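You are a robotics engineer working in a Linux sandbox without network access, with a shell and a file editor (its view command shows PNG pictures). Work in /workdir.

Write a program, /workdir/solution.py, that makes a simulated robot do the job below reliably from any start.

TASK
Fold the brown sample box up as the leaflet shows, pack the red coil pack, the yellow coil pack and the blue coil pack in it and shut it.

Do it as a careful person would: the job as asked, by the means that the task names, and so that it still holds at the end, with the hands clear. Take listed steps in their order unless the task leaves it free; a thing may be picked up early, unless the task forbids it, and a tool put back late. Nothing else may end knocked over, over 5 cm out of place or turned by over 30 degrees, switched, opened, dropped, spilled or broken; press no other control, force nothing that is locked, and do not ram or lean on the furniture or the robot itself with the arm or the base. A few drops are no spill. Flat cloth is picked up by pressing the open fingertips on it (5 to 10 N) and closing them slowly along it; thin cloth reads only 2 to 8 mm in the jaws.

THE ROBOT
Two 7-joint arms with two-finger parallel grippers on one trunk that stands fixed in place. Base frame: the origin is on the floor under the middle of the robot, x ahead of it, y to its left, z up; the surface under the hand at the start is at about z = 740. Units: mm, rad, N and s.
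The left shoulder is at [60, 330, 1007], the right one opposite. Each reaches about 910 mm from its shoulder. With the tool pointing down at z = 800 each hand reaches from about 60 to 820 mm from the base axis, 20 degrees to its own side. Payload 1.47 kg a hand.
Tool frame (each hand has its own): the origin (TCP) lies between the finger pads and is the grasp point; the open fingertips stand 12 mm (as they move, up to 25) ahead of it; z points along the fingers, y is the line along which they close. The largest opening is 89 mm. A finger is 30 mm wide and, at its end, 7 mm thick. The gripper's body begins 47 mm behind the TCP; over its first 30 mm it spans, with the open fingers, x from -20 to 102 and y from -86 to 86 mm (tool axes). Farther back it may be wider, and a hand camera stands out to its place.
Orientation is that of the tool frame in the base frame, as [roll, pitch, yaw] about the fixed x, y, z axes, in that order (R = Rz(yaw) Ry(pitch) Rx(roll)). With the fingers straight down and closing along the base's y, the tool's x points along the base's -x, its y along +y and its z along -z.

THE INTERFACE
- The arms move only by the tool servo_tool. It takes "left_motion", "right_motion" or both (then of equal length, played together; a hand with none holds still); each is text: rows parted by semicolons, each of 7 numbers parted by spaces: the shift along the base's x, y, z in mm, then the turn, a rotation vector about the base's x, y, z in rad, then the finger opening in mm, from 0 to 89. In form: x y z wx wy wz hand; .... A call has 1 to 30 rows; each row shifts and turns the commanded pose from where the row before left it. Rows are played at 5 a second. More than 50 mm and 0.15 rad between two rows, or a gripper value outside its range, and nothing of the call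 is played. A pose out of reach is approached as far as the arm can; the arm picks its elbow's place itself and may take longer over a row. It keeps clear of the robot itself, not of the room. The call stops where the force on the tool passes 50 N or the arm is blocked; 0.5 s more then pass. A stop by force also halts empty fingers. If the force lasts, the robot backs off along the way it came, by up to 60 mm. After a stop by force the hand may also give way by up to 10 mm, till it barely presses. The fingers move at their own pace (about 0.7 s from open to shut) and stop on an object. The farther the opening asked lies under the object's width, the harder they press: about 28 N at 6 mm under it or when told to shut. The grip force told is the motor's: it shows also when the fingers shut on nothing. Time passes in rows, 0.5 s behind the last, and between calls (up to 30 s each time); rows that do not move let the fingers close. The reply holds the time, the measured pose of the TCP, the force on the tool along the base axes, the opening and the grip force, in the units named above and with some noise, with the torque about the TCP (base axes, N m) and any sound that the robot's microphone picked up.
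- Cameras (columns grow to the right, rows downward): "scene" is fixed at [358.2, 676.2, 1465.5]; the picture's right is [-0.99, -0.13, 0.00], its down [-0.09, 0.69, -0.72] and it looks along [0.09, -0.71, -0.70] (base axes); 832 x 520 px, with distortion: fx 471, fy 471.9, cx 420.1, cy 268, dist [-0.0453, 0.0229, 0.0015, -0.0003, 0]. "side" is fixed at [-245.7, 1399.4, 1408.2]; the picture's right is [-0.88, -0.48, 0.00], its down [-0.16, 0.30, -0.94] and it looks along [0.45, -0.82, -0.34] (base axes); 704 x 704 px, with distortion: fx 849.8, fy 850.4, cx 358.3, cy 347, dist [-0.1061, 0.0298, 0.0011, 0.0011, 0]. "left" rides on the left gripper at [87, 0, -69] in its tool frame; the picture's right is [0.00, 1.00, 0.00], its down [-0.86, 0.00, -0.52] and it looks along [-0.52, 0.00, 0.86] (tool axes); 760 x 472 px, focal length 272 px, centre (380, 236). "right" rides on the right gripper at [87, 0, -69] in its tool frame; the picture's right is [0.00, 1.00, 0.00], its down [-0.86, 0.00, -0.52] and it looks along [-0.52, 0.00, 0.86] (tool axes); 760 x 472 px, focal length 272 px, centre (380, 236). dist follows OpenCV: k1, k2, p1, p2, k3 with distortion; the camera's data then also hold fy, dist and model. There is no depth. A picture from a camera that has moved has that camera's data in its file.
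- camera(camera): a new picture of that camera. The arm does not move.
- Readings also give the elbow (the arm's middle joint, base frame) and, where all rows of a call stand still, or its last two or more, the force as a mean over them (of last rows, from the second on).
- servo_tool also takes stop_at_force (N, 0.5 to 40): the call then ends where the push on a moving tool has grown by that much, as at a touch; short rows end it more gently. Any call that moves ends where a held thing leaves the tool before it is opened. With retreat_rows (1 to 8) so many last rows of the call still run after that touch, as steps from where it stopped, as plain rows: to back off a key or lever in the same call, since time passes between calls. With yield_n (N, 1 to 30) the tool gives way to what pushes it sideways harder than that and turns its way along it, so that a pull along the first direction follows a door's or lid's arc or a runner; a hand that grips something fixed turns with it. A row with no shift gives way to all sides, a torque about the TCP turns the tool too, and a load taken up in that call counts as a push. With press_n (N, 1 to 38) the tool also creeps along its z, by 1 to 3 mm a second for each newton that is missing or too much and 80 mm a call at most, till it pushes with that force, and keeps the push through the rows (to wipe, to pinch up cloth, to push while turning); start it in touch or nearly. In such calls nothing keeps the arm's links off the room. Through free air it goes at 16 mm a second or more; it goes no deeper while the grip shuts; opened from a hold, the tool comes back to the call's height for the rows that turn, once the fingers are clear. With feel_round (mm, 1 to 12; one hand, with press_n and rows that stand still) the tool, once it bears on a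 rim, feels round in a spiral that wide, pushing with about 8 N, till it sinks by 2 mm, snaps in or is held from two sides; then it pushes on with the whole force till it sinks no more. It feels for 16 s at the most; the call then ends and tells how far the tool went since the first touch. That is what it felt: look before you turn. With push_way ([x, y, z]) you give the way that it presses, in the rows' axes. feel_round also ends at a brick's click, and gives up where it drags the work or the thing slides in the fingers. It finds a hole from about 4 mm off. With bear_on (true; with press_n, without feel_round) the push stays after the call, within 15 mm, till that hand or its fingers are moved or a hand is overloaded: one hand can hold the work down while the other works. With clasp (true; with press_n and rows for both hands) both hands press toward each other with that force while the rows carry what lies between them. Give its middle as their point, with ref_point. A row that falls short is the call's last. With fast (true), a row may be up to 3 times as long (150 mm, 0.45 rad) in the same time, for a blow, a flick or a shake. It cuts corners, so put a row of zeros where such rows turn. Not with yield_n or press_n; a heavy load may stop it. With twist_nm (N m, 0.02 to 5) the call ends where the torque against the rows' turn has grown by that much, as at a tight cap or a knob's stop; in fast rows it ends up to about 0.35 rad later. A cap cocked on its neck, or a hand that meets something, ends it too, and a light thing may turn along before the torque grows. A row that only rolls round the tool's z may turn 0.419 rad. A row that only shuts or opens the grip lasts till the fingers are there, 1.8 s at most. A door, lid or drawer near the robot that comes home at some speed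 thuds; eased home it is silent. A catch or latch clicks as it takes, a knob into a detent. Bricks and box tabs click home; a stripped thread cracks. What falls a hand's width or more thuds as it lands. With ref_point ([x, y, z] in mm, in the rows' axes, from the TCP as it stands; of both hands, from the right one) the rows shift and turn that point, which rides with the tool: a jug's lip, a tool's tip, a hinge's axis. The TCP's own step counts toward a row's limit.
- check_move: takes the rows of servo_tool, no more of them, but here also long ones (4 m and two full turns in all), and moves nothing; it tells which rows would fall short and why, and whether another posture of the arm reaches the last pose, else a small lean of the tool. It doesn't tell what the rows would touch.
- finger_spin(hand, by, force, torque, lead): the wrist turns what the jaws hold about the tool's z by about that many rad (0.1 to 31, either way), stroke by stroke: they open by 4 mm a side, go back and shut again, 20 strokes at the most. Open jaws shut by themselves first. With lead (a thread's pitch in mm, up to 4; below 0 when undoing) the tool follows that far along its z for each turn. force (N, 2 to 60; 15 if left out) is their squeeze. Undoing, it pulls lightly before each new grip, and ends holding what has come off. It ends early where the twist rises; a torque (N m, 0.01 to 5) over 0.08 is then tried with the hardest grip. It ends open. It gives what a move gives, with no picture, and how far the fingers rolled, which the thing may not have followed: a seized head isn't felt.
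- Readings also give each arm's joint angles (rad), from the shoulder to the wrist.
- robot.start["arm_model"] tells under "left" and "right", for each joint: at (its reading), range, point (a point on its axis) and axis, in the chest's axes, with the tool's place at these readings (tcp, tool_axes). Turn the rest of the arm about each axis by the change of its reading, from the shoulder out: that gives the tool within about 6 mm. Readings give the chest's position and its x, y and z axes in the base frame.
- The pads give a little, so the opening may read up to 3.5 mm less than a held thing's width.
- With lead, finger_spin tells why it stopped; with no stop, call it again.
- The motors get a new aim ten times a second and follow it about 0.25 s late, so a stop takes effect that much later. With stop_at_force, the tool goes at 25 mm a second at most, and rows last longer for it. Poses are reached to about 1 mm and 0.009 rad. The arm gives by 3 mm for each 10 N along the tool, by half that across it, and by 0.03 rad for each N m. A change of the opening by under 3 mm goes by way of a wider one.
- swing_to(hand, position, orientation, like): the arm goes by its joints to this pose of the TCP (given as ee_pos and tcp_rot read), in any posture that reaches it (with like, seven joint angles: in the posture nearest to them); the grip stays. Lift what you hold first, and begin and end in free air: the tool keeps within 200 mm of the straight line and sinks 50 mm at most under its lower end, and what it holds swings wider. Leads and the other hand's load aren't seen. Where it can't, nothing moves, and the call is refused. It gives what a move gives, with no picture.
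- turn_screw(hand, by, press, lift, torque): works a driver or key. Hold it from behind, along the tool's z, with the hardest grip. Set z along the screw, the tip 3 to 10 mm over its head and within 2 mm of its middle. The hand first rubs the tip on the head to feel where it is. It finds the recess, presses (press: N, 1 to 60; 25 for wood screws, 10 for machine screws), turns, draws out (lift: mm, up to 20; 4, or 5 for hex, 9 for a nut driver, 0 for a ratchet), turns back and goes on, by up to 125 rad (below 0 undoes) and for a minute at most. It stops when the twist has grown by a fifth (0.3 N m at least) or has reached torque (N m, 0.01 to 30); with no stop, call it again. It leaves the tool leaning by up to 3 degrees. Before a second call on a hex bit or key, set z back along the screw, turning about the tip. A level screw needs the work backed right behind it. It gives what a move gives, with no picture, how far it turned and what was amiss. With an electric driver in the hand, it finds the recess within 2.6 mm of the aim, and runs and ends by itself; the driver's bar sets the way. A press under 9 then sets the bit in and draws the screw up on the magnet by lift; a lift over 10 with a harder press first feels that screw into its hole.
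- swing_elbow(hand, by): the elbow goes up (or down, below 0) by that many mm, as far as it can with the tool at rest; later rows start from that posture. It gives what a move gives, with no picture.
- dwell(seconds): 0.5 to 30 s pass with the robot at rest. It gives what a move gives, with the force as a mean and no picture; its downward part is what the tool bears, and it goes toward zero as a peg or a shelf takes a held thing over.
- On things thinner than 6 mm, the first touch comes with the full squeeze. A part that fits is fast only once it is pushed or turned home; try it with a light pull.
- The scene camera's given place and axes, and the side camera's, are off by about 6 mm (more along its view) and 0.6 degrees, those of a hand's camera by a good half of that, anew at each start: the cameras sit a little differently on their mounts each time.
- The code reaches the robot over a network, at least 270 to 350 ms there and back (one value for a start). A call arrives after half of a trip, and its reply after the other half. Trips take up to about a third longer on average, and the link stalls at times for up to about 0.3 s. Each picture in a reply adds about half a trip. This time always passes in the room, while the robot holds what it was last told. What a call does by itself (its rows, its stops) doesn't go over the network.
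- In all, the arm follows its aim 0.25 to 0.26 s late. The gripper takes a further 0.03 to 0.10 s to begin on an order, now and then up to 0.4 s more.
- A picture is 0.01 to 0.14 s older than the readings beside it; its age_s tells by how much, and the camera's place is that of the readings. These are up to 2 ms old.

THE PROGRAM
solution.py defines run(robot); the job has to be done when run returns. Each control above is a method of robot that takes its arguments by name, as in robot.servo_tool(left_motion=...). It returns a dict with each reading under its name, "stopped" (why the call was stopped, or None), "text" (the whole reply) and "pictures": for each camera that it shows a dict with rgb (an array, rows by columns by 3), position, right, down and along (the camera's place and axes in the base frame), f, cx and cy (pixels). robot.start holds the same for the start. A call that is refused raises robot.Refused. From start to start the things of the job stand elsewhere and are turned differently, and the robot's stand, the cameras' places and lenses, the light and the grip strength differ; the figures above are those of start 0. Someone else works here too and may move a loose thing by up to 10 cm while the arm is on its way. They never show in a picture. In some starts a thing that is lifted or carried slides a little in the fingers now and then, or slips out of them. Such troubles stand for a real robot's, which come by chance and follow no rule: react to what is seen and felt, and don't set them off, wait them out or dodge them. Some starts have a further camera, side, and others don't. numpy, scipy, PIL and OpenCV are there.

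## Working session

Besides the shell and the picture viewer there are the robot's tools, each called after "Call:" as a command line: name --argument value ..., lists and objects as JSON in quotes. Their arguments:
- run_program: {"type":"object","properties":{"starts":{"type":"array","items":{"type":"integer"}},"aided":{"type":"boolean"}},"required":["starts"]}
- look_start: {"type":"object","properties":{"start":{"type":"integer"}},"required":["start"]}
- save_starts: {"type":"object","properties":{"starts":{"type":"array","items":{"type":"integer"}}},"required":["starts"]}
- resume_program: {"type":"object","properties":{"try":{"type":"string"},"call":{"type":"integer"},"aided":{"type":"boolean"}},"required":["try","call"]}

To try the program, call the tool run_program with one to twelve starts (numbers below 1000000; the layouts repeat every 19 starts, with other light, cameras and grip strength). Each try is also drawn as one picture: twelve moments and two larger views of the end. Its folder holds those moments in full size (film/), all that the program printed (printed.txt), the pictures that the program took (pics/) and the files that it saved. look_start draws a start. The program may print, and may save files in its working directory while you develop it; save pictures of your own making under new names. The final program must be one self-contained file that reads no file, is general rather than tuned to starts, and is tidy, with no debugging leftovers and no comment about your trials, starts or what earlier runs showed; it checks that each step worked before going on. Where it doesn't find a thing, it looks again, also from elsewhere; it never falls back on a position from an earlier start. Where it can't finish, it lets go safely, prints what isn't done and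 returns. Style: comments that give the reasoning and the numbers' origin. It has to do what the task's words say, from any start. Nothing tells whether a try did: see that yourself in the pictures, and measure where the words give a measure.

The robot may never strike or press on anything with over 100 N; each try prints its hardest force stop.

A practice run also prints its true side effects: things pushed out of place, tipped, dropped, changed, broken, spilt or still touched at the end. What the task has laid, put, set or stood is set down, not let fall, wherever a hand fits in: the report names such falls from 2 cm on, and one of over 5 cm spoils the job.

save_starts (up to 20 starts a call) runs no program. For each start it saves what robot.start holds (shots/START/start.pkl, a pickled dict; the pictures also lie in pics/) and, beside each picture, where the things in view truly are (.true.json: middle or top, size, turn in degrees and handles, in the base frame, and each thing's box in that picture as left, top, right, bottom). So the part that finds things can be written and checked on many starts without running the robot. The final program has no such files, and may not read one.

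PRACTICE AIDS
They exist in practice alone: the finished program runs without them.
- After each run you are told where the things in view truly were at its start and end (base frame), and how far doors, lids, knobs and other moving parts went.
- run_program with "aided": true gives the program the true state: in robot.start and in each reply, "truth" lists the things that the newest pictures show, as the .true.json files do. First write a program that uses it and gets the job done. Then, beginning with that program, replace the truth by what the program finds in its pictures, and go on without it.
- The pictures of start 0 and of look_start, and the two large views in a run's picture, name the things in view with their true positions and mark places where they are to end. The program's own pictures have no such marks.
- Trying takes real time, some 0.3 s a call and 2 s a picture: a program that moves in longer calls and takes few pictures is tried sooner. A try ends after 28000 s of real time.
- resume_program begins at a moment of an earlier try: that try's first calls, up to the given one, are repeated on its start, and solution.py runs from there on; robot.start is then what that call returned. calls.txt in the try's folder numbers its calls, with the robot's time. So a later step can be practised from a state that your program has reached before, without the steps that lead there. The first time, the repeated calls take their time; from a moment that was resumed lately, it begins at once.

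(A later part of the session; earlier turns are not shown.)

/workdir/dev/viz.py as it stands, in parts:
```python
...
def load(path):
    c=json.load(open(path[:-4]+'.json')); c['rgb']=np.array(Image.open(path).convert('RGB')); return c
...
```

```bash
cd /workdir && cat dev/late.py dev/e7.py; cat dev/viz.py; cat lay.py; cat show.sh last.sh
```

```text
HB = np.array([0, 90.7, 1.5])
def tipped(g, a, op, z=20, u=0):
    """hand on the front wall, tray tipped by a about the back crease"""
    return g.pose(HB + rot(X, -a) @ (np.array([u, -88.3, z]) - HB), (0, 0, a), op)
def tlog(g, tag, h='left', f=0):
    b = g.T['box']
    print(tag, 't%.0f' % g.last['t'], np.round(g.where(h, f), 1), 'F', np.round(g.force(h), 1), 'o%.0f' % g.last[h + '_opening'], ' '.join(a for a in g.ang().split() if not a.startswith(('lfe', 'rfe'))), b['centre'], b.get('yaw'), b.get('tilt'))
def back_frame(g):
    t = g.T['back wall']; yaw = np.degrees(np.arctan2(t['axis'][1], t['axis'][0]))
    k = [n for n in ('left lid wing', 'right lid wing') if n in g.T and g.T[n]['at'] == g.last['t']]
    if len(k) == 2:
        d = np.array(g.T[k[1]]['pivot']) - g.T[k[0]]['pivot']; yaw = np.degrees(np.arctan2(d[1], d[0]))
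    if t['at'] != g.last['t']: print('stale'); return
    g.frame(*(np.array(t['pivot'][:2]) - rot(Z, yaw)[:2, :2] @ [0, 90.7]), yaw)
def tip_up(g):
    h = 'left'
    g.move(left=[tipped(g, 0, 40, 110), tipped(g, 0, 40)], settle=2); g.move(left=tipped(g, 0, 0), settle=3); tlog(g, 'pinch')
    for a in (30, 60, 80, 92):
        g.move(left=[tipped(g, b, 0) for b in np.arange(a - 20, a + 1, 5)], settle=1); tlog(g, 'tip%d' % a)
    g.cam('scene'); g.wait(7); tlog(g, 'held'); g.joints()
    g.move(left=[tipped(g, b, 0) for b in range(90, 44, -5)], settle=1); tlog(g, 'back')
    g.move(left=tipped(g, 45, 40), settle=3); g.move(left=tipped(g, 45, 40, 110)); tlog(g, 'free')
def tip_down(g):
    a = g.T['back wall']['now']
    g.move(left=[tipped(g, a, 50, 110), tipped(g, a, 50)], settle=2); g.move(left=tipped(g, a, 0), settle=3); tlog(g, 'pinch')
    g.move(left=[tipped(g, b, 0) for b in np.linspace(a, 0, 12)], settle=2); tlog(g, 'down')
    g.move(left=tipped(g, 0, 40), settle=3); g.move(left=tipped(g, 0, 40, 150)); tlog(g, 'free')
def lid_pt(b, l, r, off=1.5):
    d = lambda a: np.array([0, np.cos(np.radians(a)), np.sin(np.radians(a))])
    return HB + 48.3 * d(b) + r * d(b + l) + off * d(b + l - 90)
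def step8(g):
    g.move(left=g.pose((0, 330, 260), (0, 0, 0), 89)); g.cam('left'); back_frame(g)
    g.move(right=[g.pose((0, 0, 300), (0, 0, -23), 0), g.pose((0, 185, 260), (0, 0, -23), 0)], left=g.pose((0, 400, 200), (90, 0, 0), 89))
    g.hold('right', (0, 178), (0, 0, -23)); g.cam('left', 'right'); g.truth_frame = lambda: back_frame(g); back_frame(g)
    fold2(g, 'left', (82, 270, 0), X, 39, 90, 150, 6); fold2(g, 'left', (-82, 270, 0), -X, 39, 90, 150, 6)
    g.move(left=g.pose((0, 330, 150), (0, 0, 0), 89)); g.cam('left')
    fold2(g, 'left', (0, 312.3, 0), Y, 36.7, 0, 178, 8, 15)
    g.move(left=g.pose((0, 400, 260), (0, 0, 0), 50)); g.unhold('right', 250); g.move(right=[g.pose((0, 0, 300), (0, 0, -10), 40), g.pose((0, -380, 300), (0, 0, 0), 40)])
    g.move(left=g.pose((0, 150, 280), (0, 0, 30), 50)); g.cam('left', 'right'); back_frame(g); tlog(g, 'tipped')
    tip_down(g); del g.truth_frame

def pack(g, name, u):
    h = 'right'; t = g.T[name + ' coil pack']; yaw = (t['yaw'] - g.yaw + 120) % 180 - 120
    c = g.B.T @ (np.array(t['centre']) - g.o); P = lambda p, z, o, a=yaw: g.pose((p[0], p[1], z), (a, 0, 0), o)
    g.move(right=[P(c, 120, 52), P(c, 16, 52)], settle=2); g.move(right=P(c, 17, 0) + np.r_[0, 0, tip_ahead(34) - tip_ahead(0), 0, 0, 0, 0], settle=3); g.log('grip', h)
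    g.move(right=P(c, 120, 0), carry=True); print(g.robot.dwell(seconds=2)['right_contact_force'])
    g.move(right=[P((u, 5), 120, 0, -90), P((u, 5), 22, 0, -90)], step=30, carry=True, settle=1); g.log('over', h)
    g.move(right=g.shifted(h, (0, 0, -14)), step=2, stop_at_force=4, carry=True); g.log('down', h)
    g.move(right=g.shifted(h, op=40), settle=3); g.move(right=g.shifted(h, (0, 0, 110))); print(g.B.T @ (np.array(g.T[name + ' coil pack']['centre']) - g.o))
def shut(g):
    g.move(right=[g.pose((0, -88.3, 120), (0, 0, 0), 40), g.pose((0, -88.3, 22), (0, 0, 0), 40)], settle=2); g.move(right=g.pose((0, -88.3, 22), (0, 0, 0), 0), settle=3)
    P = lambda b, l, r, lean: g.pose(lid_pt(b, l, r, 1.5 + 6 * np.cos(np.radians(b + l - 90 - lean)) * (b + l - 90 - lean < 90)), (0, 0, lean), 0)
    b0 = g.T['back wall']['now']
    g.move(left=[g.pose((0, 380, 260), (0, 0, 30), 0), P(b0 - 20, 0, 185, 45), P(b0 - 10, 0, 158, 45)]); tlog(g, 'behind')
    g.move(left=[P(b, 5, 158, 45) for b in np.linspace(b0 - 5, 88, 8)], step=20, settle=1); tlog(g, 'up')
    g.move(left=[P(91, l, 158 - l / 5, 45) for l in (5, 15, 25, 30)], step=15, settle=1); tlog(g, 'l30')
    g.move(right=g.shifted('right', op=40), settle=3); g.move(right=[g.shifted('right', (0, 0, 40)), g.pose((0, -250, 120), (0, 0, 0), 40)], step=15); g.cam('right'); tlog(g, 'let go')
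    for l in (40, 50, 60, 68, 74, 78, 82, 86, 90):
        g.move(left=P(91, l - 1, 158 - l / 5, min(45, (90 - l) * 0.9)), step=8, settle=1); tlog(g, 'c%d' % l)
        if l in (60, 78): g.cam('right', 'scene')
        if g.force('left')[2] > 20: break
    g.move(left=g.shifted('left', (0, 0, -10)), step=1.5, stop_at_force=15); tlog(g, 'press')
    g.wait(10); tlog(g, 'held')
    for dz in (3, 5, 10, 20, 60): g.move(left=g.shifted('left', (0, 0, dz)), step=5, settle=2); tlog(g, 'free')
    g.wait(5); g.cam('left', 'right', 'scene'); tlog(g, 'end')

def run(robot):
    g = Rig(robot); g.truth_frame()
    if g.o[0] > 450: drag(g, (420, 195, 0))
    g.move(left=g.pose((0, 50, 200), (90, 0, 25), 0), right=g.pose((100, -10, 200), (-90, 0, 0), 89))
    g.hold('left', (0, 60), (90, 0, 28)); g.cam('right')
    side(g, 1, 7, 167); side(g, -1, 7, 163)
    ear(g, 'right', 1, -1, -90); ear(g, 'right', -1, -1, -90)
    g.move(right=g.pose((0, -120, 150), (0, 0, 0), 89)); g.cam('right'); g.truth_frame()
    front_wall(g); roll3(g)
    g.move(right=[g.pose((0, -88.3, 110), (0, 0, 0), 40), g.pose((0, -88.3, 22), (0, 0, 0), 40)], settle=2); g.move(right=g.pose((0, -88.3, 22), (0, 0, 0), 0), settle=3)
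    g.unhold('left'); g.move(left=g.pose((0, 110, 150), (90, 0, 0), 70)); g.cam('left'); g.truth_frame()
    ear(g, 'left', 1, 1, 90); ear(g, 'left', -1, 1, 90)
    g.move(right=g.shifted('right', op=40), settle=3); g.move(right=[g.shifted('right', (0, 0, 120)), g.pose((0, -380, 300), (0, 0, 0), 40)]); g.move(left=g.pose((0, 50, 200), (0, 0, 0), 40))
    g.cam('left', 'right'); g.truth_frame()
    tip_up(g); step8(g)
    g.move(left=g.pose((0, 100, 330), (0, 0, 0), 40)); g.cam('left', 'scene', 'right'); g.truth_frame(); g.move(left=g.pose((0, 380, 300), (0, 0, 0), 40))
    for name, u in (('red', 47), ('yellow', 0), ('blue', -47)): pack(g, name, u)
    g.cam('right'); g.truth_frame(); shut(g)
import numpy as np, json, cv2, glob, sys, os
from PIL import Image
def load(path):
    c=json.load(open(path[:-4]+'.json')); c['rgb']=np.array(Image.open(path).convert('RGB')); return c
def proj(c,X):
    d=X-np.array(c['position']); z=d@np.array(c['along'])
    x=(d@np.array(c['right']))/z; y=(d@np.array(c['down']))/z
    if 'dist' in c:
        k1,k2,p1,p2,k3=c['dist']; r2=x*x+y*y; k=1+k1*r2+k2*r2*r2
        x,y=x*k+2*p1*x*y+p2*(r2+2*x*x), y*k+p1*(r2+2*y*y)+2*p2*x*y
    return c['cx']+c['f']*x, c['cy']+c.get('fy',c['f'])*y
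import json,pickle,glob
for s in range(19):
    T={}
    for f in glob.glob(f'shots/{s}/pics/*.true.json'):
        for t in json.load(open(f))['things']: T[t['name']]=t
    d=pickle.load(open(f'shots/{s}/start.pkl','rb'))
    b=T['brown sample box']
    y=T['yellow coil pack']
    l=T.get('box leaflet',{})
    print(s,b['centre'],b['yaw'],'| yel',y['centre'],y['yaw'],'| leaf',l.get('centre'),l.get('yaw'),'|',d['left_ee_pos'],d['right_ee_pos'],d['chest position'][2], len(d['pictures']), d['pictures']['scene']['position'])
#!/bin/bash
# print the last N runs
for d in $(ls -d runs/* | tail -${1:-1}); do echo "== $d"; cut -c1-${W:-190} $d/printed.txt | grep -v -E "${2:-^ edge|^ let go|^hold|^ first}"; done; date
#!/bin/bash
cd /workdir; d=$(ls -d runs/* | sort -V | tail -1); echo $d; date; cat $d/printed.txt; ls $d/pics | grep png | tr '\n' ' '
```

View /workdir/pics/tops.png

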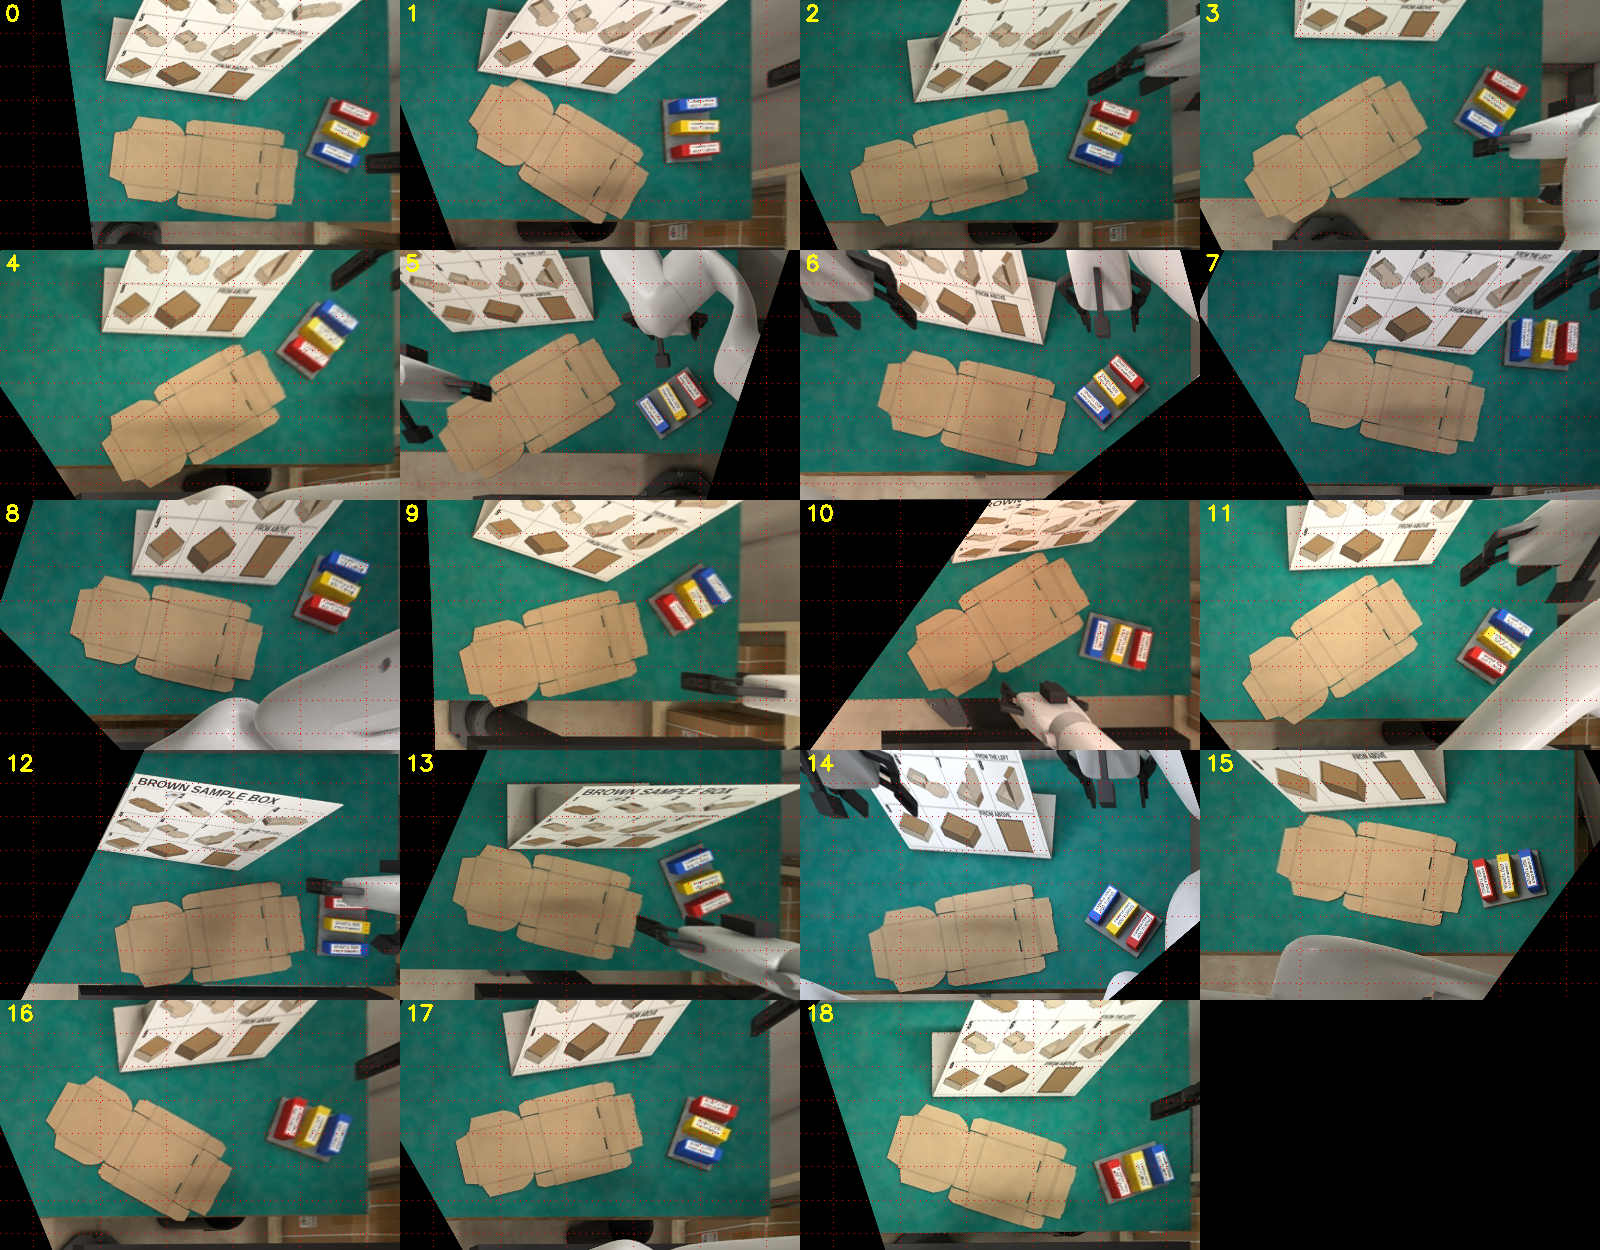

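```bash
cd /workdir && ls runs | tail -8; ls runs/024_start0 runs/024_start0/pics; cat runs/024_start0/printed.txt | cut -c1-200 | grep -v -E '^ edge|^ let go' | head -150
```

```text
020_start10
021_start0
021_start10
022_start0
022_start17
023_start17
024_start0
024_start17
runs/024_start0:
calls.txt
film
film.png
pics
printed.txt
solution.py

runs/024_start0/pics:
000_left.json
000_left.png
000_right.json
000_right.png
000_scene.json
000_scene.png
000_side.json
000_side.png
009_right.json
009_right.png
051_right.json
051_right.png
115_left.json
115_left.png
128_left.json
128_left.png
129_right.json
129_right.png
137_scene.json
137_scene.png
144_left.json
144_left.png
150_left.json
150_left.png
152_right.json
152_right.png
177_left.json
177_left.png
195_left.json
195_left.png
196_right.json
196_right.png
203_left.json
203_left.png
204_scene.json
204_scene.png
205_right.json
205_right.png
233_right.json
233_right.png
242_right.json
242_right.png
246_right.json
246_right.png
247_scene.json
247_scene.png
251_right.json
251_right.png
252_scene.json
252_scene.png
265_left.json
265_left.png
266_right.json
266_right.png
267_scene.json
267_scene.png
hold t16 l(1.2,60.0,9.3) F(-11.3,2.6,31.4) o0  |  | 401 11 741 -7.0 
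hold t17 l(1.2,60.1,9.3) F(-6.5,1.2,31.3) o0  |  | 401 11 741 -7.0 
 first t26 r(131.5,-4.3,11.7) F(12.8,0.6,-2.1) o89  | rs=13 | 400 11 741 -8.0 
 lifted t29 r(117.5,-4.9,35.3) F(9.8,-0.8,2.1) o89  | rs=46 | 399 11 741 -8.0 
over t46 r(57.7,-34.4,18.6) F(4.5,-2.3,11.1) o90  | rbe=-43 rfe=-44 rs=151 | 399 11 741 -8.0 
free t50 r(122.5,-34.1,90.8) F(0.5,-0.1,0.1) o50  | rbe=-19 rfe=-19 rs=82 | 399 11 741 -8.0 
 first t58 r(-128.3,-0.4,7.0) F(-11.2,-2.2,-1.2) o89  | ls=8 rbe=-19 rfe=-19? rs=82 | 404 11 741 -7.0 
 lifted t61 r(-115.4,-0.8,31.0) F(-11.6,-2.2,3.0) o89  | ls=40 rbe=-19 rfe=-19? rs=82 | 406 11 741 -7.0 
over t78 r(-52.4,-33.8,19.5) F(-3.1,-0.1,9.5) o89  | lbe=-50 lfe=-50 ls=152 rbe=-19 rfe=-19 rs=82 | 407 11 741 -7.0 
free t82 r(-121.6,-35.8,90.9) F(-0.2,0.1,-0.6) o50  | lbe=-25 lfe=-25 ls=82 rbe=-19 rfe=-19? rs=82 | 407 11 741 -7.0 
ear130 t89 r(51.1,-66.0,14.4) F(0.3,-0.3,1.4) o50  | lbe=-25 lfe=-25 ls=82 rbe=-19 rfe=138 rs=87 | 407 11 741 -7.0 
free t95 r(48.4,-114.6,90.3) F(0.3,-0.4,0.1) o41  | lbe=-25 lfe=-25? ls=82 rbe=-19 rfe=86 rs=89 | 407 11 741 -7.0 
ear130 t102 r(-51.7,-66.2,14.9) F(0.0,-0.9,-0.5) o50  | lbe=-25 lfe=139 ls=88 rbe=-19 rfe=86 rs=89 | 407 11 741 -7.0 
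free t108 r(-48.2,-113.2,91.7) F(-0.2,-0.3,0.3) o40  | lbe=-25 lfe=84 ls=89 rbe=-19 rfe=86 rs=89 | 407 11 741 -7.0 
 first t120 r(0.5,-192.0,9.0) F(1.2,-9.7,1.2) o89  | fw=2 iw=3 lbe=-25 lfe=84 ls=89 rbe=-19 rfe=86 rs=89 wt=3 | 407 11 741 -7.0 
 lifted t124 r(0.4,-156.0,71.2) F(-0.4,1.2,-0.6) o89  | fw=5 iw=-1 lbe=-25 lfe=84 ls=89 rbe=-19 rfe=86 rs=89 wt=-2 | 407 11 741 -7.0 
SLIPPED
 first t133 r(0.9,-190.9,9.0) F(1.2,-9.1,1.6) o89  | fw=10 iw=-1 lbe=-25 lfe=84 ls=89 rbe=-19 rfe=86 rs=89 wt=-2 | 407 11 741 -7.0 
 lifted t138 r(0.6,-155.2,71.3) F(-0.2,-4.0,1.2) o89  | fw=40 iw=10 lbe=-25 lfe=85 ls=89 rbe=-19 rfe=86 rs=88 wt=12 | 407 11 741 -7.0 
up t146 r(-0.5,-93.5,83.7) F(0.6,-2.0,1.6) o89  | fw=85 iw=6 lbe=-25 lfe=89 ls=87 rbe=-19 rfe=89 rs=88 wt=7 | 407 11 741 -7.0 
free t154 r(-0.6,-199.2,109.3) F(-0.5,-0.6,-1.1) o89  | fw=47 iw=1 lbe=-25 lfe=84 ls=87 rbe=-19 rfe=86 rs=88 wt=1 | 407 11 741 -7.0 
A0 t160 r 34.2 gap -0.5 F -0.8 -0.1 o50 fw=88 iw=3 lfe=89 ls=86 rfe=89 rs=87 wt=4
A45 t162 r 34.2 gap -1.1 F -3.4 1.6 o51 fw=91 iw=13 lfe=90 ls=86 rfe=90 rs=87 wt=28
A90 t164 r 35.3 gap -0.4 F -1.0 3.6 o50 fw=91 iw=12 lfe=94 ls=88 rfe=90 rs=89 wt=75
A110 t166 r 35.2 gap 0.6 F -0.8 3.2 o50 fw=90 iw=12 lfe=94 ls=90 rfe=90 rs=89 wt=92
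A130 t168 r 32.8 gap -0.2 F -0.1 4.9 o50 fw=91 iw=15 lfe=93 ls=90 rfe=90 rs=90 wt=98
held t173 r 32.6 gap -0.3 F 0.3 5.0 o50 fw=90 iw=15 lfe=90 ls=90 rfe=90 rs=90 wt=98
free t178 r 33.0 gap 50.5 F 0.4 0.8 o89 fw=48 iw=1 lfe=87 ls=90 rfe=86 rs=89 wt=55
Bup t183 r 74.7 gap 6.8 F -1.9 -1.5 o89 fw=89 iw=1 lfe=90 ls=89 rfe=90 rs=88 wt=55
Bon t185 r 37.4 gap -0.4 F -2.1 1.3 o50 fw=88 iw=1 lfe=90 ls=89 rfe=89 rs=88 wt=55
B70 t187 r 35.4 gap -0.7 F -1.0 1.5 o47 fw=88 iw=2 lfe=90 ls=89 rfe=89 rs=88 wt=68
B85 t189 r 35.5 gap -0.7 F -0.4 0.6 o46 fw=88 iw=4 lfe=90 ls=89 rfe=90 rs=88 wt=80
B100 t191 r 35.5 gap -0.8 F -0.1 2.3 o45 fw=89 iw=7 lfe=90 ls=89 rfe=90 rs=89 wt=91
B115 t193 r 36.8 gap -0.9 F -0.9 3.2 o44 fw=90 iw=12 lfe=90 ls=90 rfe=90 rs=90 wt=98
   ! stopped in row 3 (right hand): the held thing left the tool; the commanded pose is now the measured one
B130 t195 r 37.9 gap -1.1 F -1.3 5.9 o40 fw=90 iw=25 lfe=90 ls=90 rfe=90 rs=90 wt=98
   ! stopped in row 3 (right hand): the held thing left the tool; the commanded pose is now the measured one
B142 t198 r 40.1 gap -1.4 F 2.1 1.7 o36 fw=90 iw=40 lfe=90 ls=90 rfe=90 rs=90 wt=97
B152 t200 r 38.4 gap -1.4 F 0.7 4.7 o27 fw=90 iw=53 lfe=90 ls=90 rfe=90 rs=90 wt=98
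   ! stopped in row 3 (right hand): the held thing left the tool; the commanded pose is now the measured one
low t202 r 43.1 gap -1.0 F 0.3 3.4 o31 fw=90 iw=53 lfe=90 ls=90 rfe=90 rs=90 wt=97
p23 t204 r 41.8 gap -0.9 F 5.1 -0.3 o24 fw=89 iw=62 lfe=90 ls=90 rfe=90 rs=90 wt=97
p16 t206 r 39.0 gap -0.2 F 5.8 -3.1 o20 bw=1 fw=89 iw=81 lfe=90 ls=90 rfe=90 rs=90 wt=84
p10 t207 r 36.2 gap -0.1 F 6.2 -3.9 o14 bw=2 fw=89 iw=102 lfe=90 ls=90 rfe=90 rs=90 wt=71
p0 t209 r 35.7 gap -0.8 F 4.3 -5.1 o9 bw=2 fw=90 iw=110 lfe=90 ls=90 rfe=90 rs=90 wt=70
pull t211 r 38.3 gap -0.9 F 0.7 -4.6 o9 bw=1 fw=90 iw=109 lfe=90 ls=90 rfe=90 rs=90 wt=71
open t212 r 33.0 gap 14.1 F -0.2 -0.7 o40 fw=90 iw=102 lfe=90 ls=90 rfe=90 rs=90 wt=78
   ! heard: click, click
top t220 r -0.9 gap -1.2 F -4.2 19.3 o0 fw=91 iw=85 lfe=90 ls=90 rfe=90 rs=90 wt=94
top t220 r(1.5,-84.1,50.0) F(-4.9,-4.2,19.3) o0  | fw=91 iw=85 lbe=-25 lfe=90 ls=90 rbe=-19 rfe=90 rs=90 wt=94 | 407 10 741 -7.0 
free t221 r -42.1 gap -1.1 F 0.1 0.9 o0 fw=89 iw=85 lfe=90 ls=90 rfe=90 rs=90 wt=94
ear130 t238 l(52.5,65.3,15.1) F(-0.1,1.0,0.7) o50  | fw=90 iw=86 lbe=-25? lfe=90 ls=90 rbe=139 rfe=90 rs=90 wt=95 | 407 11 742 -7.0 
free t244 l(48.1,114.0,91.4) F(-0.4,-0.3,0.6) o41  | fw=90 iw=86 lbe=-25? lfe=90 ls=90 rbe=86 rfe=90 rs=90 wt=95 | 407 11 742 -7.0 
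ear130 t251 l(-51.4,66.1,15.2) F(-0.1,0.6,0.1) o50  | fw=90 iw=86 lbe=138 lfe=90 ls=90 rbe=86 rfe=90 rs=90 wt=95 | 407 11 742 -7.0 
free t257 l(-48.1,114.1,90.9) F(0.5,0.5,0.4) o41  | fw=90 iw=86 lbe=84 lfe=90 ls=90 rbe=86 rfe=90 rs=90 wt=95 | 407 11 742 -7.0 
pinch t273 [ -0.2 -87.5  20.4] F [ 0.3 -0.6 -0.9] o10 fw=90 iw=87 lbe=84 ls=90 rbe=86 rs=90 wt=93 [407.0, 12.0, 742.0] -7.0 0
tip30 t276 [ -1.1 -54.7 108. ] F [-0.1 -1.3  0.3] o10 bw=20 fw=90 iw=87 lbe=83 ls=90 lid=8 rbe=86 rs=90 wt=93 [408.0, 26.0, 790.0] -7.0 28
tip60 t278 [ -1.1  16.2 168.1] F [ 0.6 -0.1  1.4] o10 bw=53 fw=90 iw=88 lbe=87 ls=90 lid=5 rbe=87 rs=90 wt=93 [412.0, 58.0, 823.0] -7.0 58
tip80 t280 [ -0.8  77.8 182. ] F [0.4 0.6 2.6] o10 bw=78 fw=90 iw=88 lbe=89 ls=90 lid=1 rbe=89 rs=90 wt=93 [416.0, 88.0, 832.0] -7.0 78
tip92 t282 [ -0.8 114.3 181.2] F [0.4 0.3 2.6] o10 bw=90 fw=90 iw=88 lbe=90 ls=90 rbe=90 rs=90 wt=93 [418.0, 105.0, 833.0] -7.0 91
held t291 [ -0.8 114.4 181.2] F [0.5 0.9 2.2] o10 bw=90 fw=90 iw=88 lbe=90 ls=90 rbe=90 rs=90 wt=93 [418.0, 105.0, 833.0] -7.0 91
   q left [-28  22  18 134  71  93 -65] [203.2, 392.0, 1260.2]
   q right [  5 -35  -8 132  -5  83   5] [-63.4, -348.1, 1278.3]
back t294 [-1.000e-01 -2.400e+01  1.414e+02] F [ 0.3  0.1 -0.9] o10 bw=44 fw=90 iw=88 lbe=86 ls=90 rbe=86 rs=90 wt=93 [410.0, 37.0, 806.0] -7.0 44
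free t298 [-2.000e-01  4.120e+01  2.059e+02] F [ 0.2  0.5 -0.4] o40 bw=37 fw=89 iw=88 lbe=85 ls=90 rbe=86 rs=90 wt=91 [410.0, 29.0, 796.0] -7.0 37
hold t314 r(1.0,178.4,3.2) F(-8.3,-15.2,33.5) o0  | bw=37 fw=89? iw=88 lbe=85 lfe=90? ls=90 rbe=86 rfe=90? rs=90 wt=91 | 410 29 797 -7.0 37
hold t316 r(1.1,178.5,3.2) F(-4.1,-9.7,32.1) o0  | bw=37 fw=89? iw=88 lbe=85 lfe=90? ls=90 rbe=86 rfe=90? rs=90 wt=91 | 410 29 797 -7.0 37
 first t325 l(119.5,271.3,10.6) F(13.7,0.8,-2.1) o89  | bw=37 fw=89? iw=88 lbe=85 lfe=90? ls=90 rbe=86 rfe=90? rlw=15 rs=90 wt=91 | 410 29 797 -7.0 37
 lifted t328 l(107.6,271.5,29.5) F(9.6,2.4,2.5) o89  | bw=37 fw=89? iw=88 lbe=85 lfe=90? ls=90 rbe=86 rfe=90? rlw=47 rs=90 wt=91 | 410 29 797 -7.0 37
over t343 l(59.5,270.8,19.9) F(1.4,1.4,4.4) o40  | bw=37 fw=89? iw=88 lbe=85 lfe=90? ls=90 rbe=86 rfe=90? rlw=142 rs=90 wt=91 | 411 30 797 -7.0 37
free t346 l(98.3,270.2,88.9) F(0.4,0.9,0.2) o40  | bw=37 fw=89? iw=88 lbe=85 lfe=90? ls=90 rbe=86 rfe=90? rlw=84 rs=90 wt=91 | 411 30 797 -7.0 37
 first t354 l(-119.7,270.1,5.9) F(-13.1,1.7,0.0) o90  | bw=37 fw=89? iw=88 lbe=85 lfe=90? llw=8 ls=90 rbe=86 rfe=90? rlw=84 rs=90 wt=91 | 411 30 797 -7.0 37
 lifted t357 l(-111.3,270.6,24.2) F(-12.4,2.0,3.1) o90  | bw=37 fw=89? iw=88 lbe=85 lfe=90? llw=37 ls=90 rbe=86 rfe=90? rlw=84 rs=90 wt=91 | 411 30 797 -7.0 37
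over t372 l(-58.1,269.7,18.8) F(-2.6,-0.5,3.0) o40  | bw=37 fw=89? iw=88 lbe=85 lfe=90? llw=145 ls=90 rbe=86 rfe=90? rlw=84 rs=90 wt=91 | 411 30 797 -7.0 37
free t374 l(-97.8,269.5,90.0) F(-0.3,-1.2,0.3) o40  | bw=37 fw=89? iw=88 lbe=85 lfe=90? llw=85 ls=90 rbe=86 rfe=90? rlw=84 rs=90 wt=91 | 411 30 797 -7.0 37
 first t386 l(0.2,350.4,10.0) F(0.6,13.4,0.0) o89  | bw=37 fw=89? iw=88 lbe=85 lfe=90? llw=85 ls=90 lf=14 rbe=85 rfe=90? rlw=84 rs=90 wt=91 | 411 30 797 -7.0 37
 lifted t389 l(0.1,341.1,27.0) F(-3.5,11.0,6.2) o89  | bw=37 fw=89? iw=88 lbe=85 lfe=90? llw=85 ls=90 lf=43 rbe=85 rfe=90? rlw=84 rs=90 wt=91 | 411 30 797 -7.0 37
over t405 l(1.0,286.0,6.7) F(-1.6,2.0,5.2) o40  | bw=37 fw=89? iw=88 lbe=85 lfe=90? llw=85 ls=90 lf=172 rbe=85 rfe=90? rlw=84 rs=90 wt=91 | 411 30 797 -7.0 37
free t408 l(-0.4,328.1,90.9) F(-0.4,-0.8,-1.1) o40  | bw=37 fw=89? iw=88 lbe=85 lfe=90? llw=85 ls=90 lf=103 rbe=85 rfe=90? rlw=84 rs=90 wt=91 | 411 30 797 -7.0 37
stale
tipped t420 [1.000e-01 1.500e+02 2.801e+02] F [ 0.6  0.2 -0.4] o50 bw=37? fw=89 iw=88 lbe=85 llw=85 ls=90 lf=103? rbe=85 rlw=84 rs=90 wt=91 [411.0, 29.0, 796.0] -7.0 36
pinch t426 [  0.8 -42.  122.6] F [ 0. -1.  1.] o10 bw=37 fw=90 iw=89 lbe=85 llw=85? ls=90 lid=-1 lf=103? rbe=85 rlw=84? rs=90 wt=92 [411.0, 31.0, 796.0] -7.0 36
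down t430 [  1.4 -88.7  19.9] F [ 0.9 -0.8  2.2] o10 bw=35 fw=90 iw=89 lbe=85 llw=85? ls=90 lid=-1? lf=103? rbe=85 rlw=84? rs=90 wt=92 [409.0, 13.0, 742.0] -7.0 0
free t434 [ 1.000e-01 -8.690e+01  1.495e+02] F [ 0.1 -0.1 -0.9] o39 bw=35 fw=89 iw=89 lbe=85 llw=85 ls=90 lid=-1? lf=103? rbe=85 rlw=84? rs=90 wt=90 [409.0, 13.0, 741.0] -7.0 0
grip t447 r(195.6,-326.2,16.5) F(0.1,-0.8,0.4) o34  | bw=35? fw=89 iw=89 lbe=85? lfe=90 llw=85 ls=90? lid=-1 lf=103 rbe=85? rfe=90 rlw=84 rs=90 wt=90 | 409 13 741 -7.0 
[-0.5, 0.4, 0.1]
over t456 r(46.6,4.6,20.5) F(-0.3,0.4,-0.3) o33  | bw=35 fw=89 iw=89 lbe=85 lfe=90 llw=85? ls=90 lid=-1? lf=103? rbe=85 rfe=90 rlw=84 rs=90 wt=90 | 409 13 741 -7.0 
down t458 r(45.5,4.5,12.3) F(-0.2,-0.0,0.1) o33  | bw=35 fw=89 iw=89 lbe=85 lfe=90 llw=85? ls=90 lid=-1? lf=103? rbe=85 rfe=90 rlw=84 rs=90 wt=90 | 410 13 741 -7.0 
[45.18156861  5.23720298 14.        ]
grip t467 r(133.7,-307.2,17.2) F(0.0,0.6,-0.1) o34  | bw=35? fw=89 iw=89 lbe=85? lfe=90 llw=85 ls=90? lid=-1 lf=103 rbe=85? rfe=90 rlw=84 rs=90 wt=90 | 410 13 741 -7.0 
[-1.1, 0.0, -0.9]
over t475 r(0.1,4.4,21.3) F(-0.6,-0.9,-1.6) o34  | bw=35 fw=89 iw=89 lbe=85 lfe=90 llw=85? ls=90 lid=-1 lf=103? rbe=85 rfe=90 rlw=84? rs=90 wt=90 | 410 13 741 -7.0 
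down t477 r(0.7,5.0,17.5) F(0.1,-0.5,0.3) o34  | bw=35 fw=89 iw=89 lbe=85 lfe=90 llw=85? ls=90 lid=-1 lf=103? rbe=85 rfe=90 rlw=84? rs=90 wt=90 | 410 13 741 -7.0 
[ 0.90284793  4.60879621 14.        ]
grip t486 r(69.9,-288.5,17.3) F(-0.3,-0.0,-0.3) o34  | bw=35? fw=89 iw=89 lbe=85? lfe=90 llw=85 ls=90? lid=-1 lf=103 rbe=85? rfe=90 rlw=84 rs=90 wt=90 | 410 13 741 -7.0 
[-1.1, -0.3, -1.0]
over t494 r(-46.8,5.9,22.0) F(0.2,-0.9,-1.1) o34  | bw=35 fw=89 iw=89 lbe=85 lfe=90 llw=85 ls=90 lid=-1? lf=103? rbe=85 rfe=90 rlw=84? rs=90 wt=90 | 410 13 741 -7.0 
down t496 r(-46.3,6.1,17.3) F(0.6,0.3,0.9) o34  | bw=35 fw=89 iw=89 lbe=85 lfe=90 llw=85 ls=90 lid=-1? lf=103? rbe=85 rfe=90 rlw=84? rs=90 wt=90 | 410 13 741 -7.0 
[-46.60557802   5.58320068  14.        ]
behind t511 [  0.3 277.1  89.5] F [ 0.2  0.8 -0.1] o0 bw=35? fw=90 iw=90 lbe=85? llw=85 ls=90 lid=-1 lf=103 rbe=85? rlw=84 rs=90 wt=91 [410.0, 13.0, 741.0] -7.0 0
up t515 [ -0.3  91.5 207.1] F [-0.4  1.2  0.7] o0 bw=35? fw=90 iw=90 lbe=85? llw=85 ls=90 lid=6 lf=103 rbe=85? rlw=84 rs=90 wt=91 [410.0, 13.0, 741.0] -7.0 0
l30 t517 [  0.5  18.5 181.9] F [ 0.5  0.8 -0.6] o0 bw=35? fw=90 iw=90 lbe=85? llw=85 ls=90 lid=29 lf=103 rbe=85? rlw=84 rs=90 wt=91 [410.0, 12.0, 742.0] -7.0 0
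let go t523 [  0.7  18.7 182.2] F [0.3 1.1 0. ] o0 bw=90 fw=89 iw=90? lbe=90 llw=85 ls=90 lid=29 lf=103 rbe=90 rlw=84 rs=90 wt=89 [410.0, 12.0, 741.0] -7.0 0
c40 t525 [4.000e-01 1.000e-01 1.679e+02] F [-0.9  0.5  1. ] o0 bw=90 fw=89? iw=90 lbe=90 llw=85 ls=90 lid=38 lf=103 rbe=90 rlw=84 rs=90 wt=89 [410.0, 12.0, 741.0] -7.0 0
c50 t527 [  0.3 -18.2 149.8] F [-0.3  0.5  1.8] o0 bw=90 fw=89 iw=90 lbe=90? llw=86 ls=90 lid=47 lf=103 rbe=90? rlw=87 rs=90 wt=89 [410.0, 12.0, 741.0] -7.0 0
c60 t529 [ -0.  -32.9 127.1] F [0.2 1.5 0.5] o0 bw=90? fw=89 iw=90 lbe=90? llw=87 ls=90 lid=58 lf=103 rbe=90? rlw=88 rs=90 wt=89 [410.0, 12.0, 741.0] -7.0 0
c68 t533 [ -1.2 -41.9 107. ] F [-0.2  0.4  1. ] o0 bw=90? fw=89 iw=90 lbe=90? llw=88 ls=90 lid=67 lf=103 rbe=90? rlw=88 rs=90 wt=89 [410.0, 12.0, 741.0] -7.0 0
c74 t534 [ -1.2 -46.   91.6] F [ 0.1 -0.3 -0.2] o0 bw=90? fw=89 iw=90 lbe=90? llw=88 ls=90 lid=73 lf=103 rbe=90? rlw=88 rs=90 wt=89 [410.0, 12.0, 741.0] -7.0 0
c78 t536 [ -1.5 -48.2  81.3] F [-0.6  0.1  1.4] o0 bw=90? fw=89 iw=90 lbe=90? llw=88 ls=90 lid=77 lf=103 rbe=90? rlw=88 rs=90 wt=89 [410.0, 13.0, 741.0] -7.0 0
c82 t538 [ -0.6 -49.4  71.4] F [0.1 0.8 0.5] o0 bw=90? fw=89 iw=90 lbe=90? llw=88 ls=90 lid=81 lf=103 rbe=90? rlw=88 rs=90 wt=89 [410.0, 13.0, 741.0] -7.0 0
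c86 t540 [ -1.1 -50.4  60.2] F [ 0.1 -0.2  0.4] o0 bw=90? fw=89 iw=90 lbe=90? llw=88 ls=90 lid=86 lf=103 rbe=90? rlw=88 rs=90 wt=89 [410.0, 13.0, 741.0] -7.0 0
c90 t542 [ -0.8 -49.8  50.2] F [ 0.1 -0.3  0.7] o0 bw=90? fw=89 iw=90 lbe=90? llw=88 ls=90 lid=90 lf=103 rbe=90? rlw=88 rs=90 wt=89 [410.0, 13.0, 741.0] -7.0 0
press t544 [ -0.3 -50.1  44.8] F [-1.6  3.5  9.1] o0 bw=90? fw=89 iw=90 lbe=90? llw=88 ls=90 lid=92 lf=103 rbe=90? rlw=88 rs=90 wt=89 [410.0, 13.0, 741.0] -7.0 0
held t555 [ -0.1 -50.4  44.8] F [-1.1  2.1  9.9] o0 bw=90? fw=89 iw=90 lbe=90? llw=88 ls=90 lid=92 lf=103 rbe=90? rlw=88 rs=90 wt=89 [410.0, 12.0, 741.0] -7.0 0
free t556 [ -0.1 -50.4  44.9] F [-0.1  1.4  4. ] o0 bw=90? fw=89 iw=90 lbe=90? llw=88 ls=90 lid=92 lf=103 rbe=90? rlw=88 rs=90 wt=89 [410.0, 12.0, 741.0] -7.0 0
free t558 [ -0.9 -50.2  47.2] F [-0.2  0.4  0.5] o0 bw=90? fw=89 iw=90 lbe=90? llw=88 ls=90 lid=92 lf=103 rbe=90? rlw=88 rs=90 wt=89 [410.0, 12.0, 741.0] -7.0 0
free t560 [ -0.9 -50.2  57.7] F [ 0.5 -0.4 -1. ] o0 bw=90? fw=89 iw=90 lbe=90? llw=88 ls=90 lid=92 lf=103 rbe=90? rlw=88 rs=90 wt=89 [410.0, 12.0, 741.0] -7.0 0
free t562 [ -1.3 -49.8  77.8] F [-0.2 -0.1 -0.1] o0 bw=90? fw=89 iw=90 lbe=90? llw=88 ls=90 lid=92 lf=103 rbe=90? rlw=88 rs=90 wt=89 [410.0, 12.0, 741.0] -7.0 0
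free t565 [ -1.  -49.7 137.9] F [-0.1  0.4 -0.5] o0 bw=90? fw=89 iw=90 lbe=90? llw=88 ls=90 lid=92 lf=103 rbe=90? rlw=88 rs=90 wt=89 [410.0, 12.0, 741.0] -7.0 0
end t571 [ -1.1 -49.7 137.7] F [ 0.2  0.6 -0.6] o0 bw=90? fw=89 iw=90 lbe=90? llw=88 ls=90 lid=92 lf=103 rbe=90? rlw=88 rs=90 wt=89 [410.0, 12.0, 741.0] -7.0 0
```

View /workdir/start0/pics/000_scene.png

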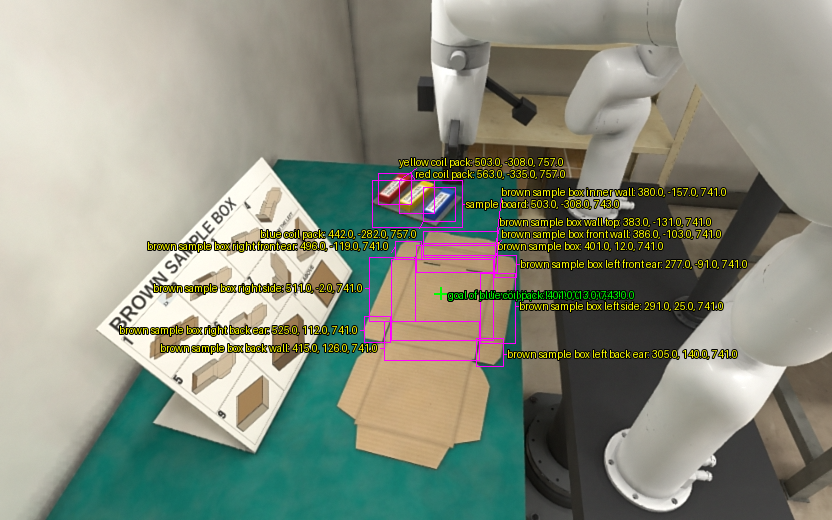

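```bash
cd /workdir && python3 -c "
from PIL import Image
fs=['000_left','009_right','051_right','115_left','128_left','144_left','150_left','177_left','203_left','205_right','233_right','265_left']
W=Image.new('RGB',(760*3,472*4))
for i,f in enumerate(fs):
    W.paste(Image.open('runs/024_start0/pics/%s.png'%f),(760*(i%3),472*(i//3)))
W.resize((1824,1510)).save('pics/m.png')
"; cat runs/024_start0/pics/051_right.json; ls shots/0/pics; python3 -c "
import json
print(json.dumps(json.load(open('shots/0/pics/000_scene.true.json')))[:2500])"
```

```text
{"position": [480.2, -119.7, 972.0], "right": [-0.1178, -0.993, -0.0001], "down": [-0.8507, 0.1008, 0.5159], "along": [-0.5123, 0.0609, -0.8567], "f": 272.3, "cx": 380.0, "cy": 236.0, "age_s": 0.114}000_left.json
000_left.png
000_left.true.json
000_right.json
000_right.png
000_right.true.json
000_scene.json
000_scene.png
000_scene.true.json
000_side.json
000_side.png
000_side.true.json
{"time_s": 0.0, "things": [{"name": "brown sample box", "centre": [401.0, 12.0, 741.0], "size": [173.0, 183.0, 3.0], "yaw": -7.0, "tilt": 0, "foot_top_z": [740.0, 743.0], "box": [391, 259, 493, 340]}, {"name": "red coil pack", "centre": [563.0, -335.0, 757.0], "size": [110.0, 34.0, 22.0], "yaw": 69.0, "tilt": 0, "foot_top_z": [746.0, 768.0], "box": [378, 173, 411, 204]}, {"name": "brown sample box inside", "top": [401.0, 13.0, 743.0], "size": [146.0, 146.0], "yaw": -7.0}, {"name": "yellow coil pack", "centre": [503.0, -308.0, 757.0], "size": [110.0, 34.0, 22.0], "yaw": 64.0, "tilt": 0, "foot_top_z": [746.0, 768.0], "box": [399, 180, 434, 213]}, {"name": "blue coil pack", "centre": [442.0, -282.0, 757.0], "size": [110.0, 34.0, 22.0], "yaw": 68.0, "tilt": 0, "foot_top_z": [746.0, 768.0], "box": [423, 187, 455, 221]}, {"name": "sample board", "centre":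 [503.0, -308.0, 743.0], "size": [135.0, 190.0, 6.0], "yaw": 67.0, "tilt": 0, "foot_top_z": [740.0, 746.0], "box": [372, 180, 462, 227]}, {"name": "brown sample box back wall", "centre": [415.0, 126.0, 741.0], "moves": "turns", "axis": [0.99, -0.12, 0.0], "pivot": [412.0, 102.0, 741.0], "now": -0.0, "shut_open": [90.0, 0.0], "box": [384, 321, 479, 360]}, {"name": "brown sample box left side", "centre": [291.0, 25.0, 741.0], "moves": "turns", "axis": [0.12, 0.99, 0.0], "pivot": [315.0, 22.0, 741.0], "now": 0.0, "shut_open": [90.0, 0.0], "box": [480, 273, 515, 343]}, {"name": "brown sample box right side", "centre": [511.0, -2.0, 741.0], "moves": "turns", "axis": [-0.12, -0.99, 0.0], "pivot": [487.0, 1.0, 741.0], "now": 0.0, "shut_open": [90.0, 0.0], "box": [369, 257, 415, 321]}, {"name": "brown sample box left back ear", "centre": [305.0, 140.0, 741.0], "handles": [[317.0, 159.0, 741.0]], "moves": "turns", "axis": [0.99, -0.12, 0.0], "pivot": [301.0, 113.0, 741.0], "now": 0.0, "shut_open": [90.0, 0.0], "box": [476, 338, 503, 366]}, {"name": "brown sample box front wall", "centre": [386.0, -103.0, 741.0], "moves": "turns", "axis": [-0.99, 0.12, 0.0], "pivot": [389.0, -79.0, 741.0], "now": -0.0, "shut_open": [90.0, 0.0], "box": [416, 245, 497, 272]}, {"name": "brown sample box right back ear", "centre": [525.0, 112.0, 741.0], "handles": [[523.0, 133.0, 741.0]], "moves": "turns", "axis": [0.99, -0.12, 0.0], "pivot": [522.0, 85.0, 741.0], "now": 0.0, "shut_open": [90.0, 0.0], "box": [364, 316, 390, 342]}, {"name": "brown sample box wall top", "centre": [383.0, -131.0, 741.0], "moves": "turns", "axis": [-0.99, 0.12, 0
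```

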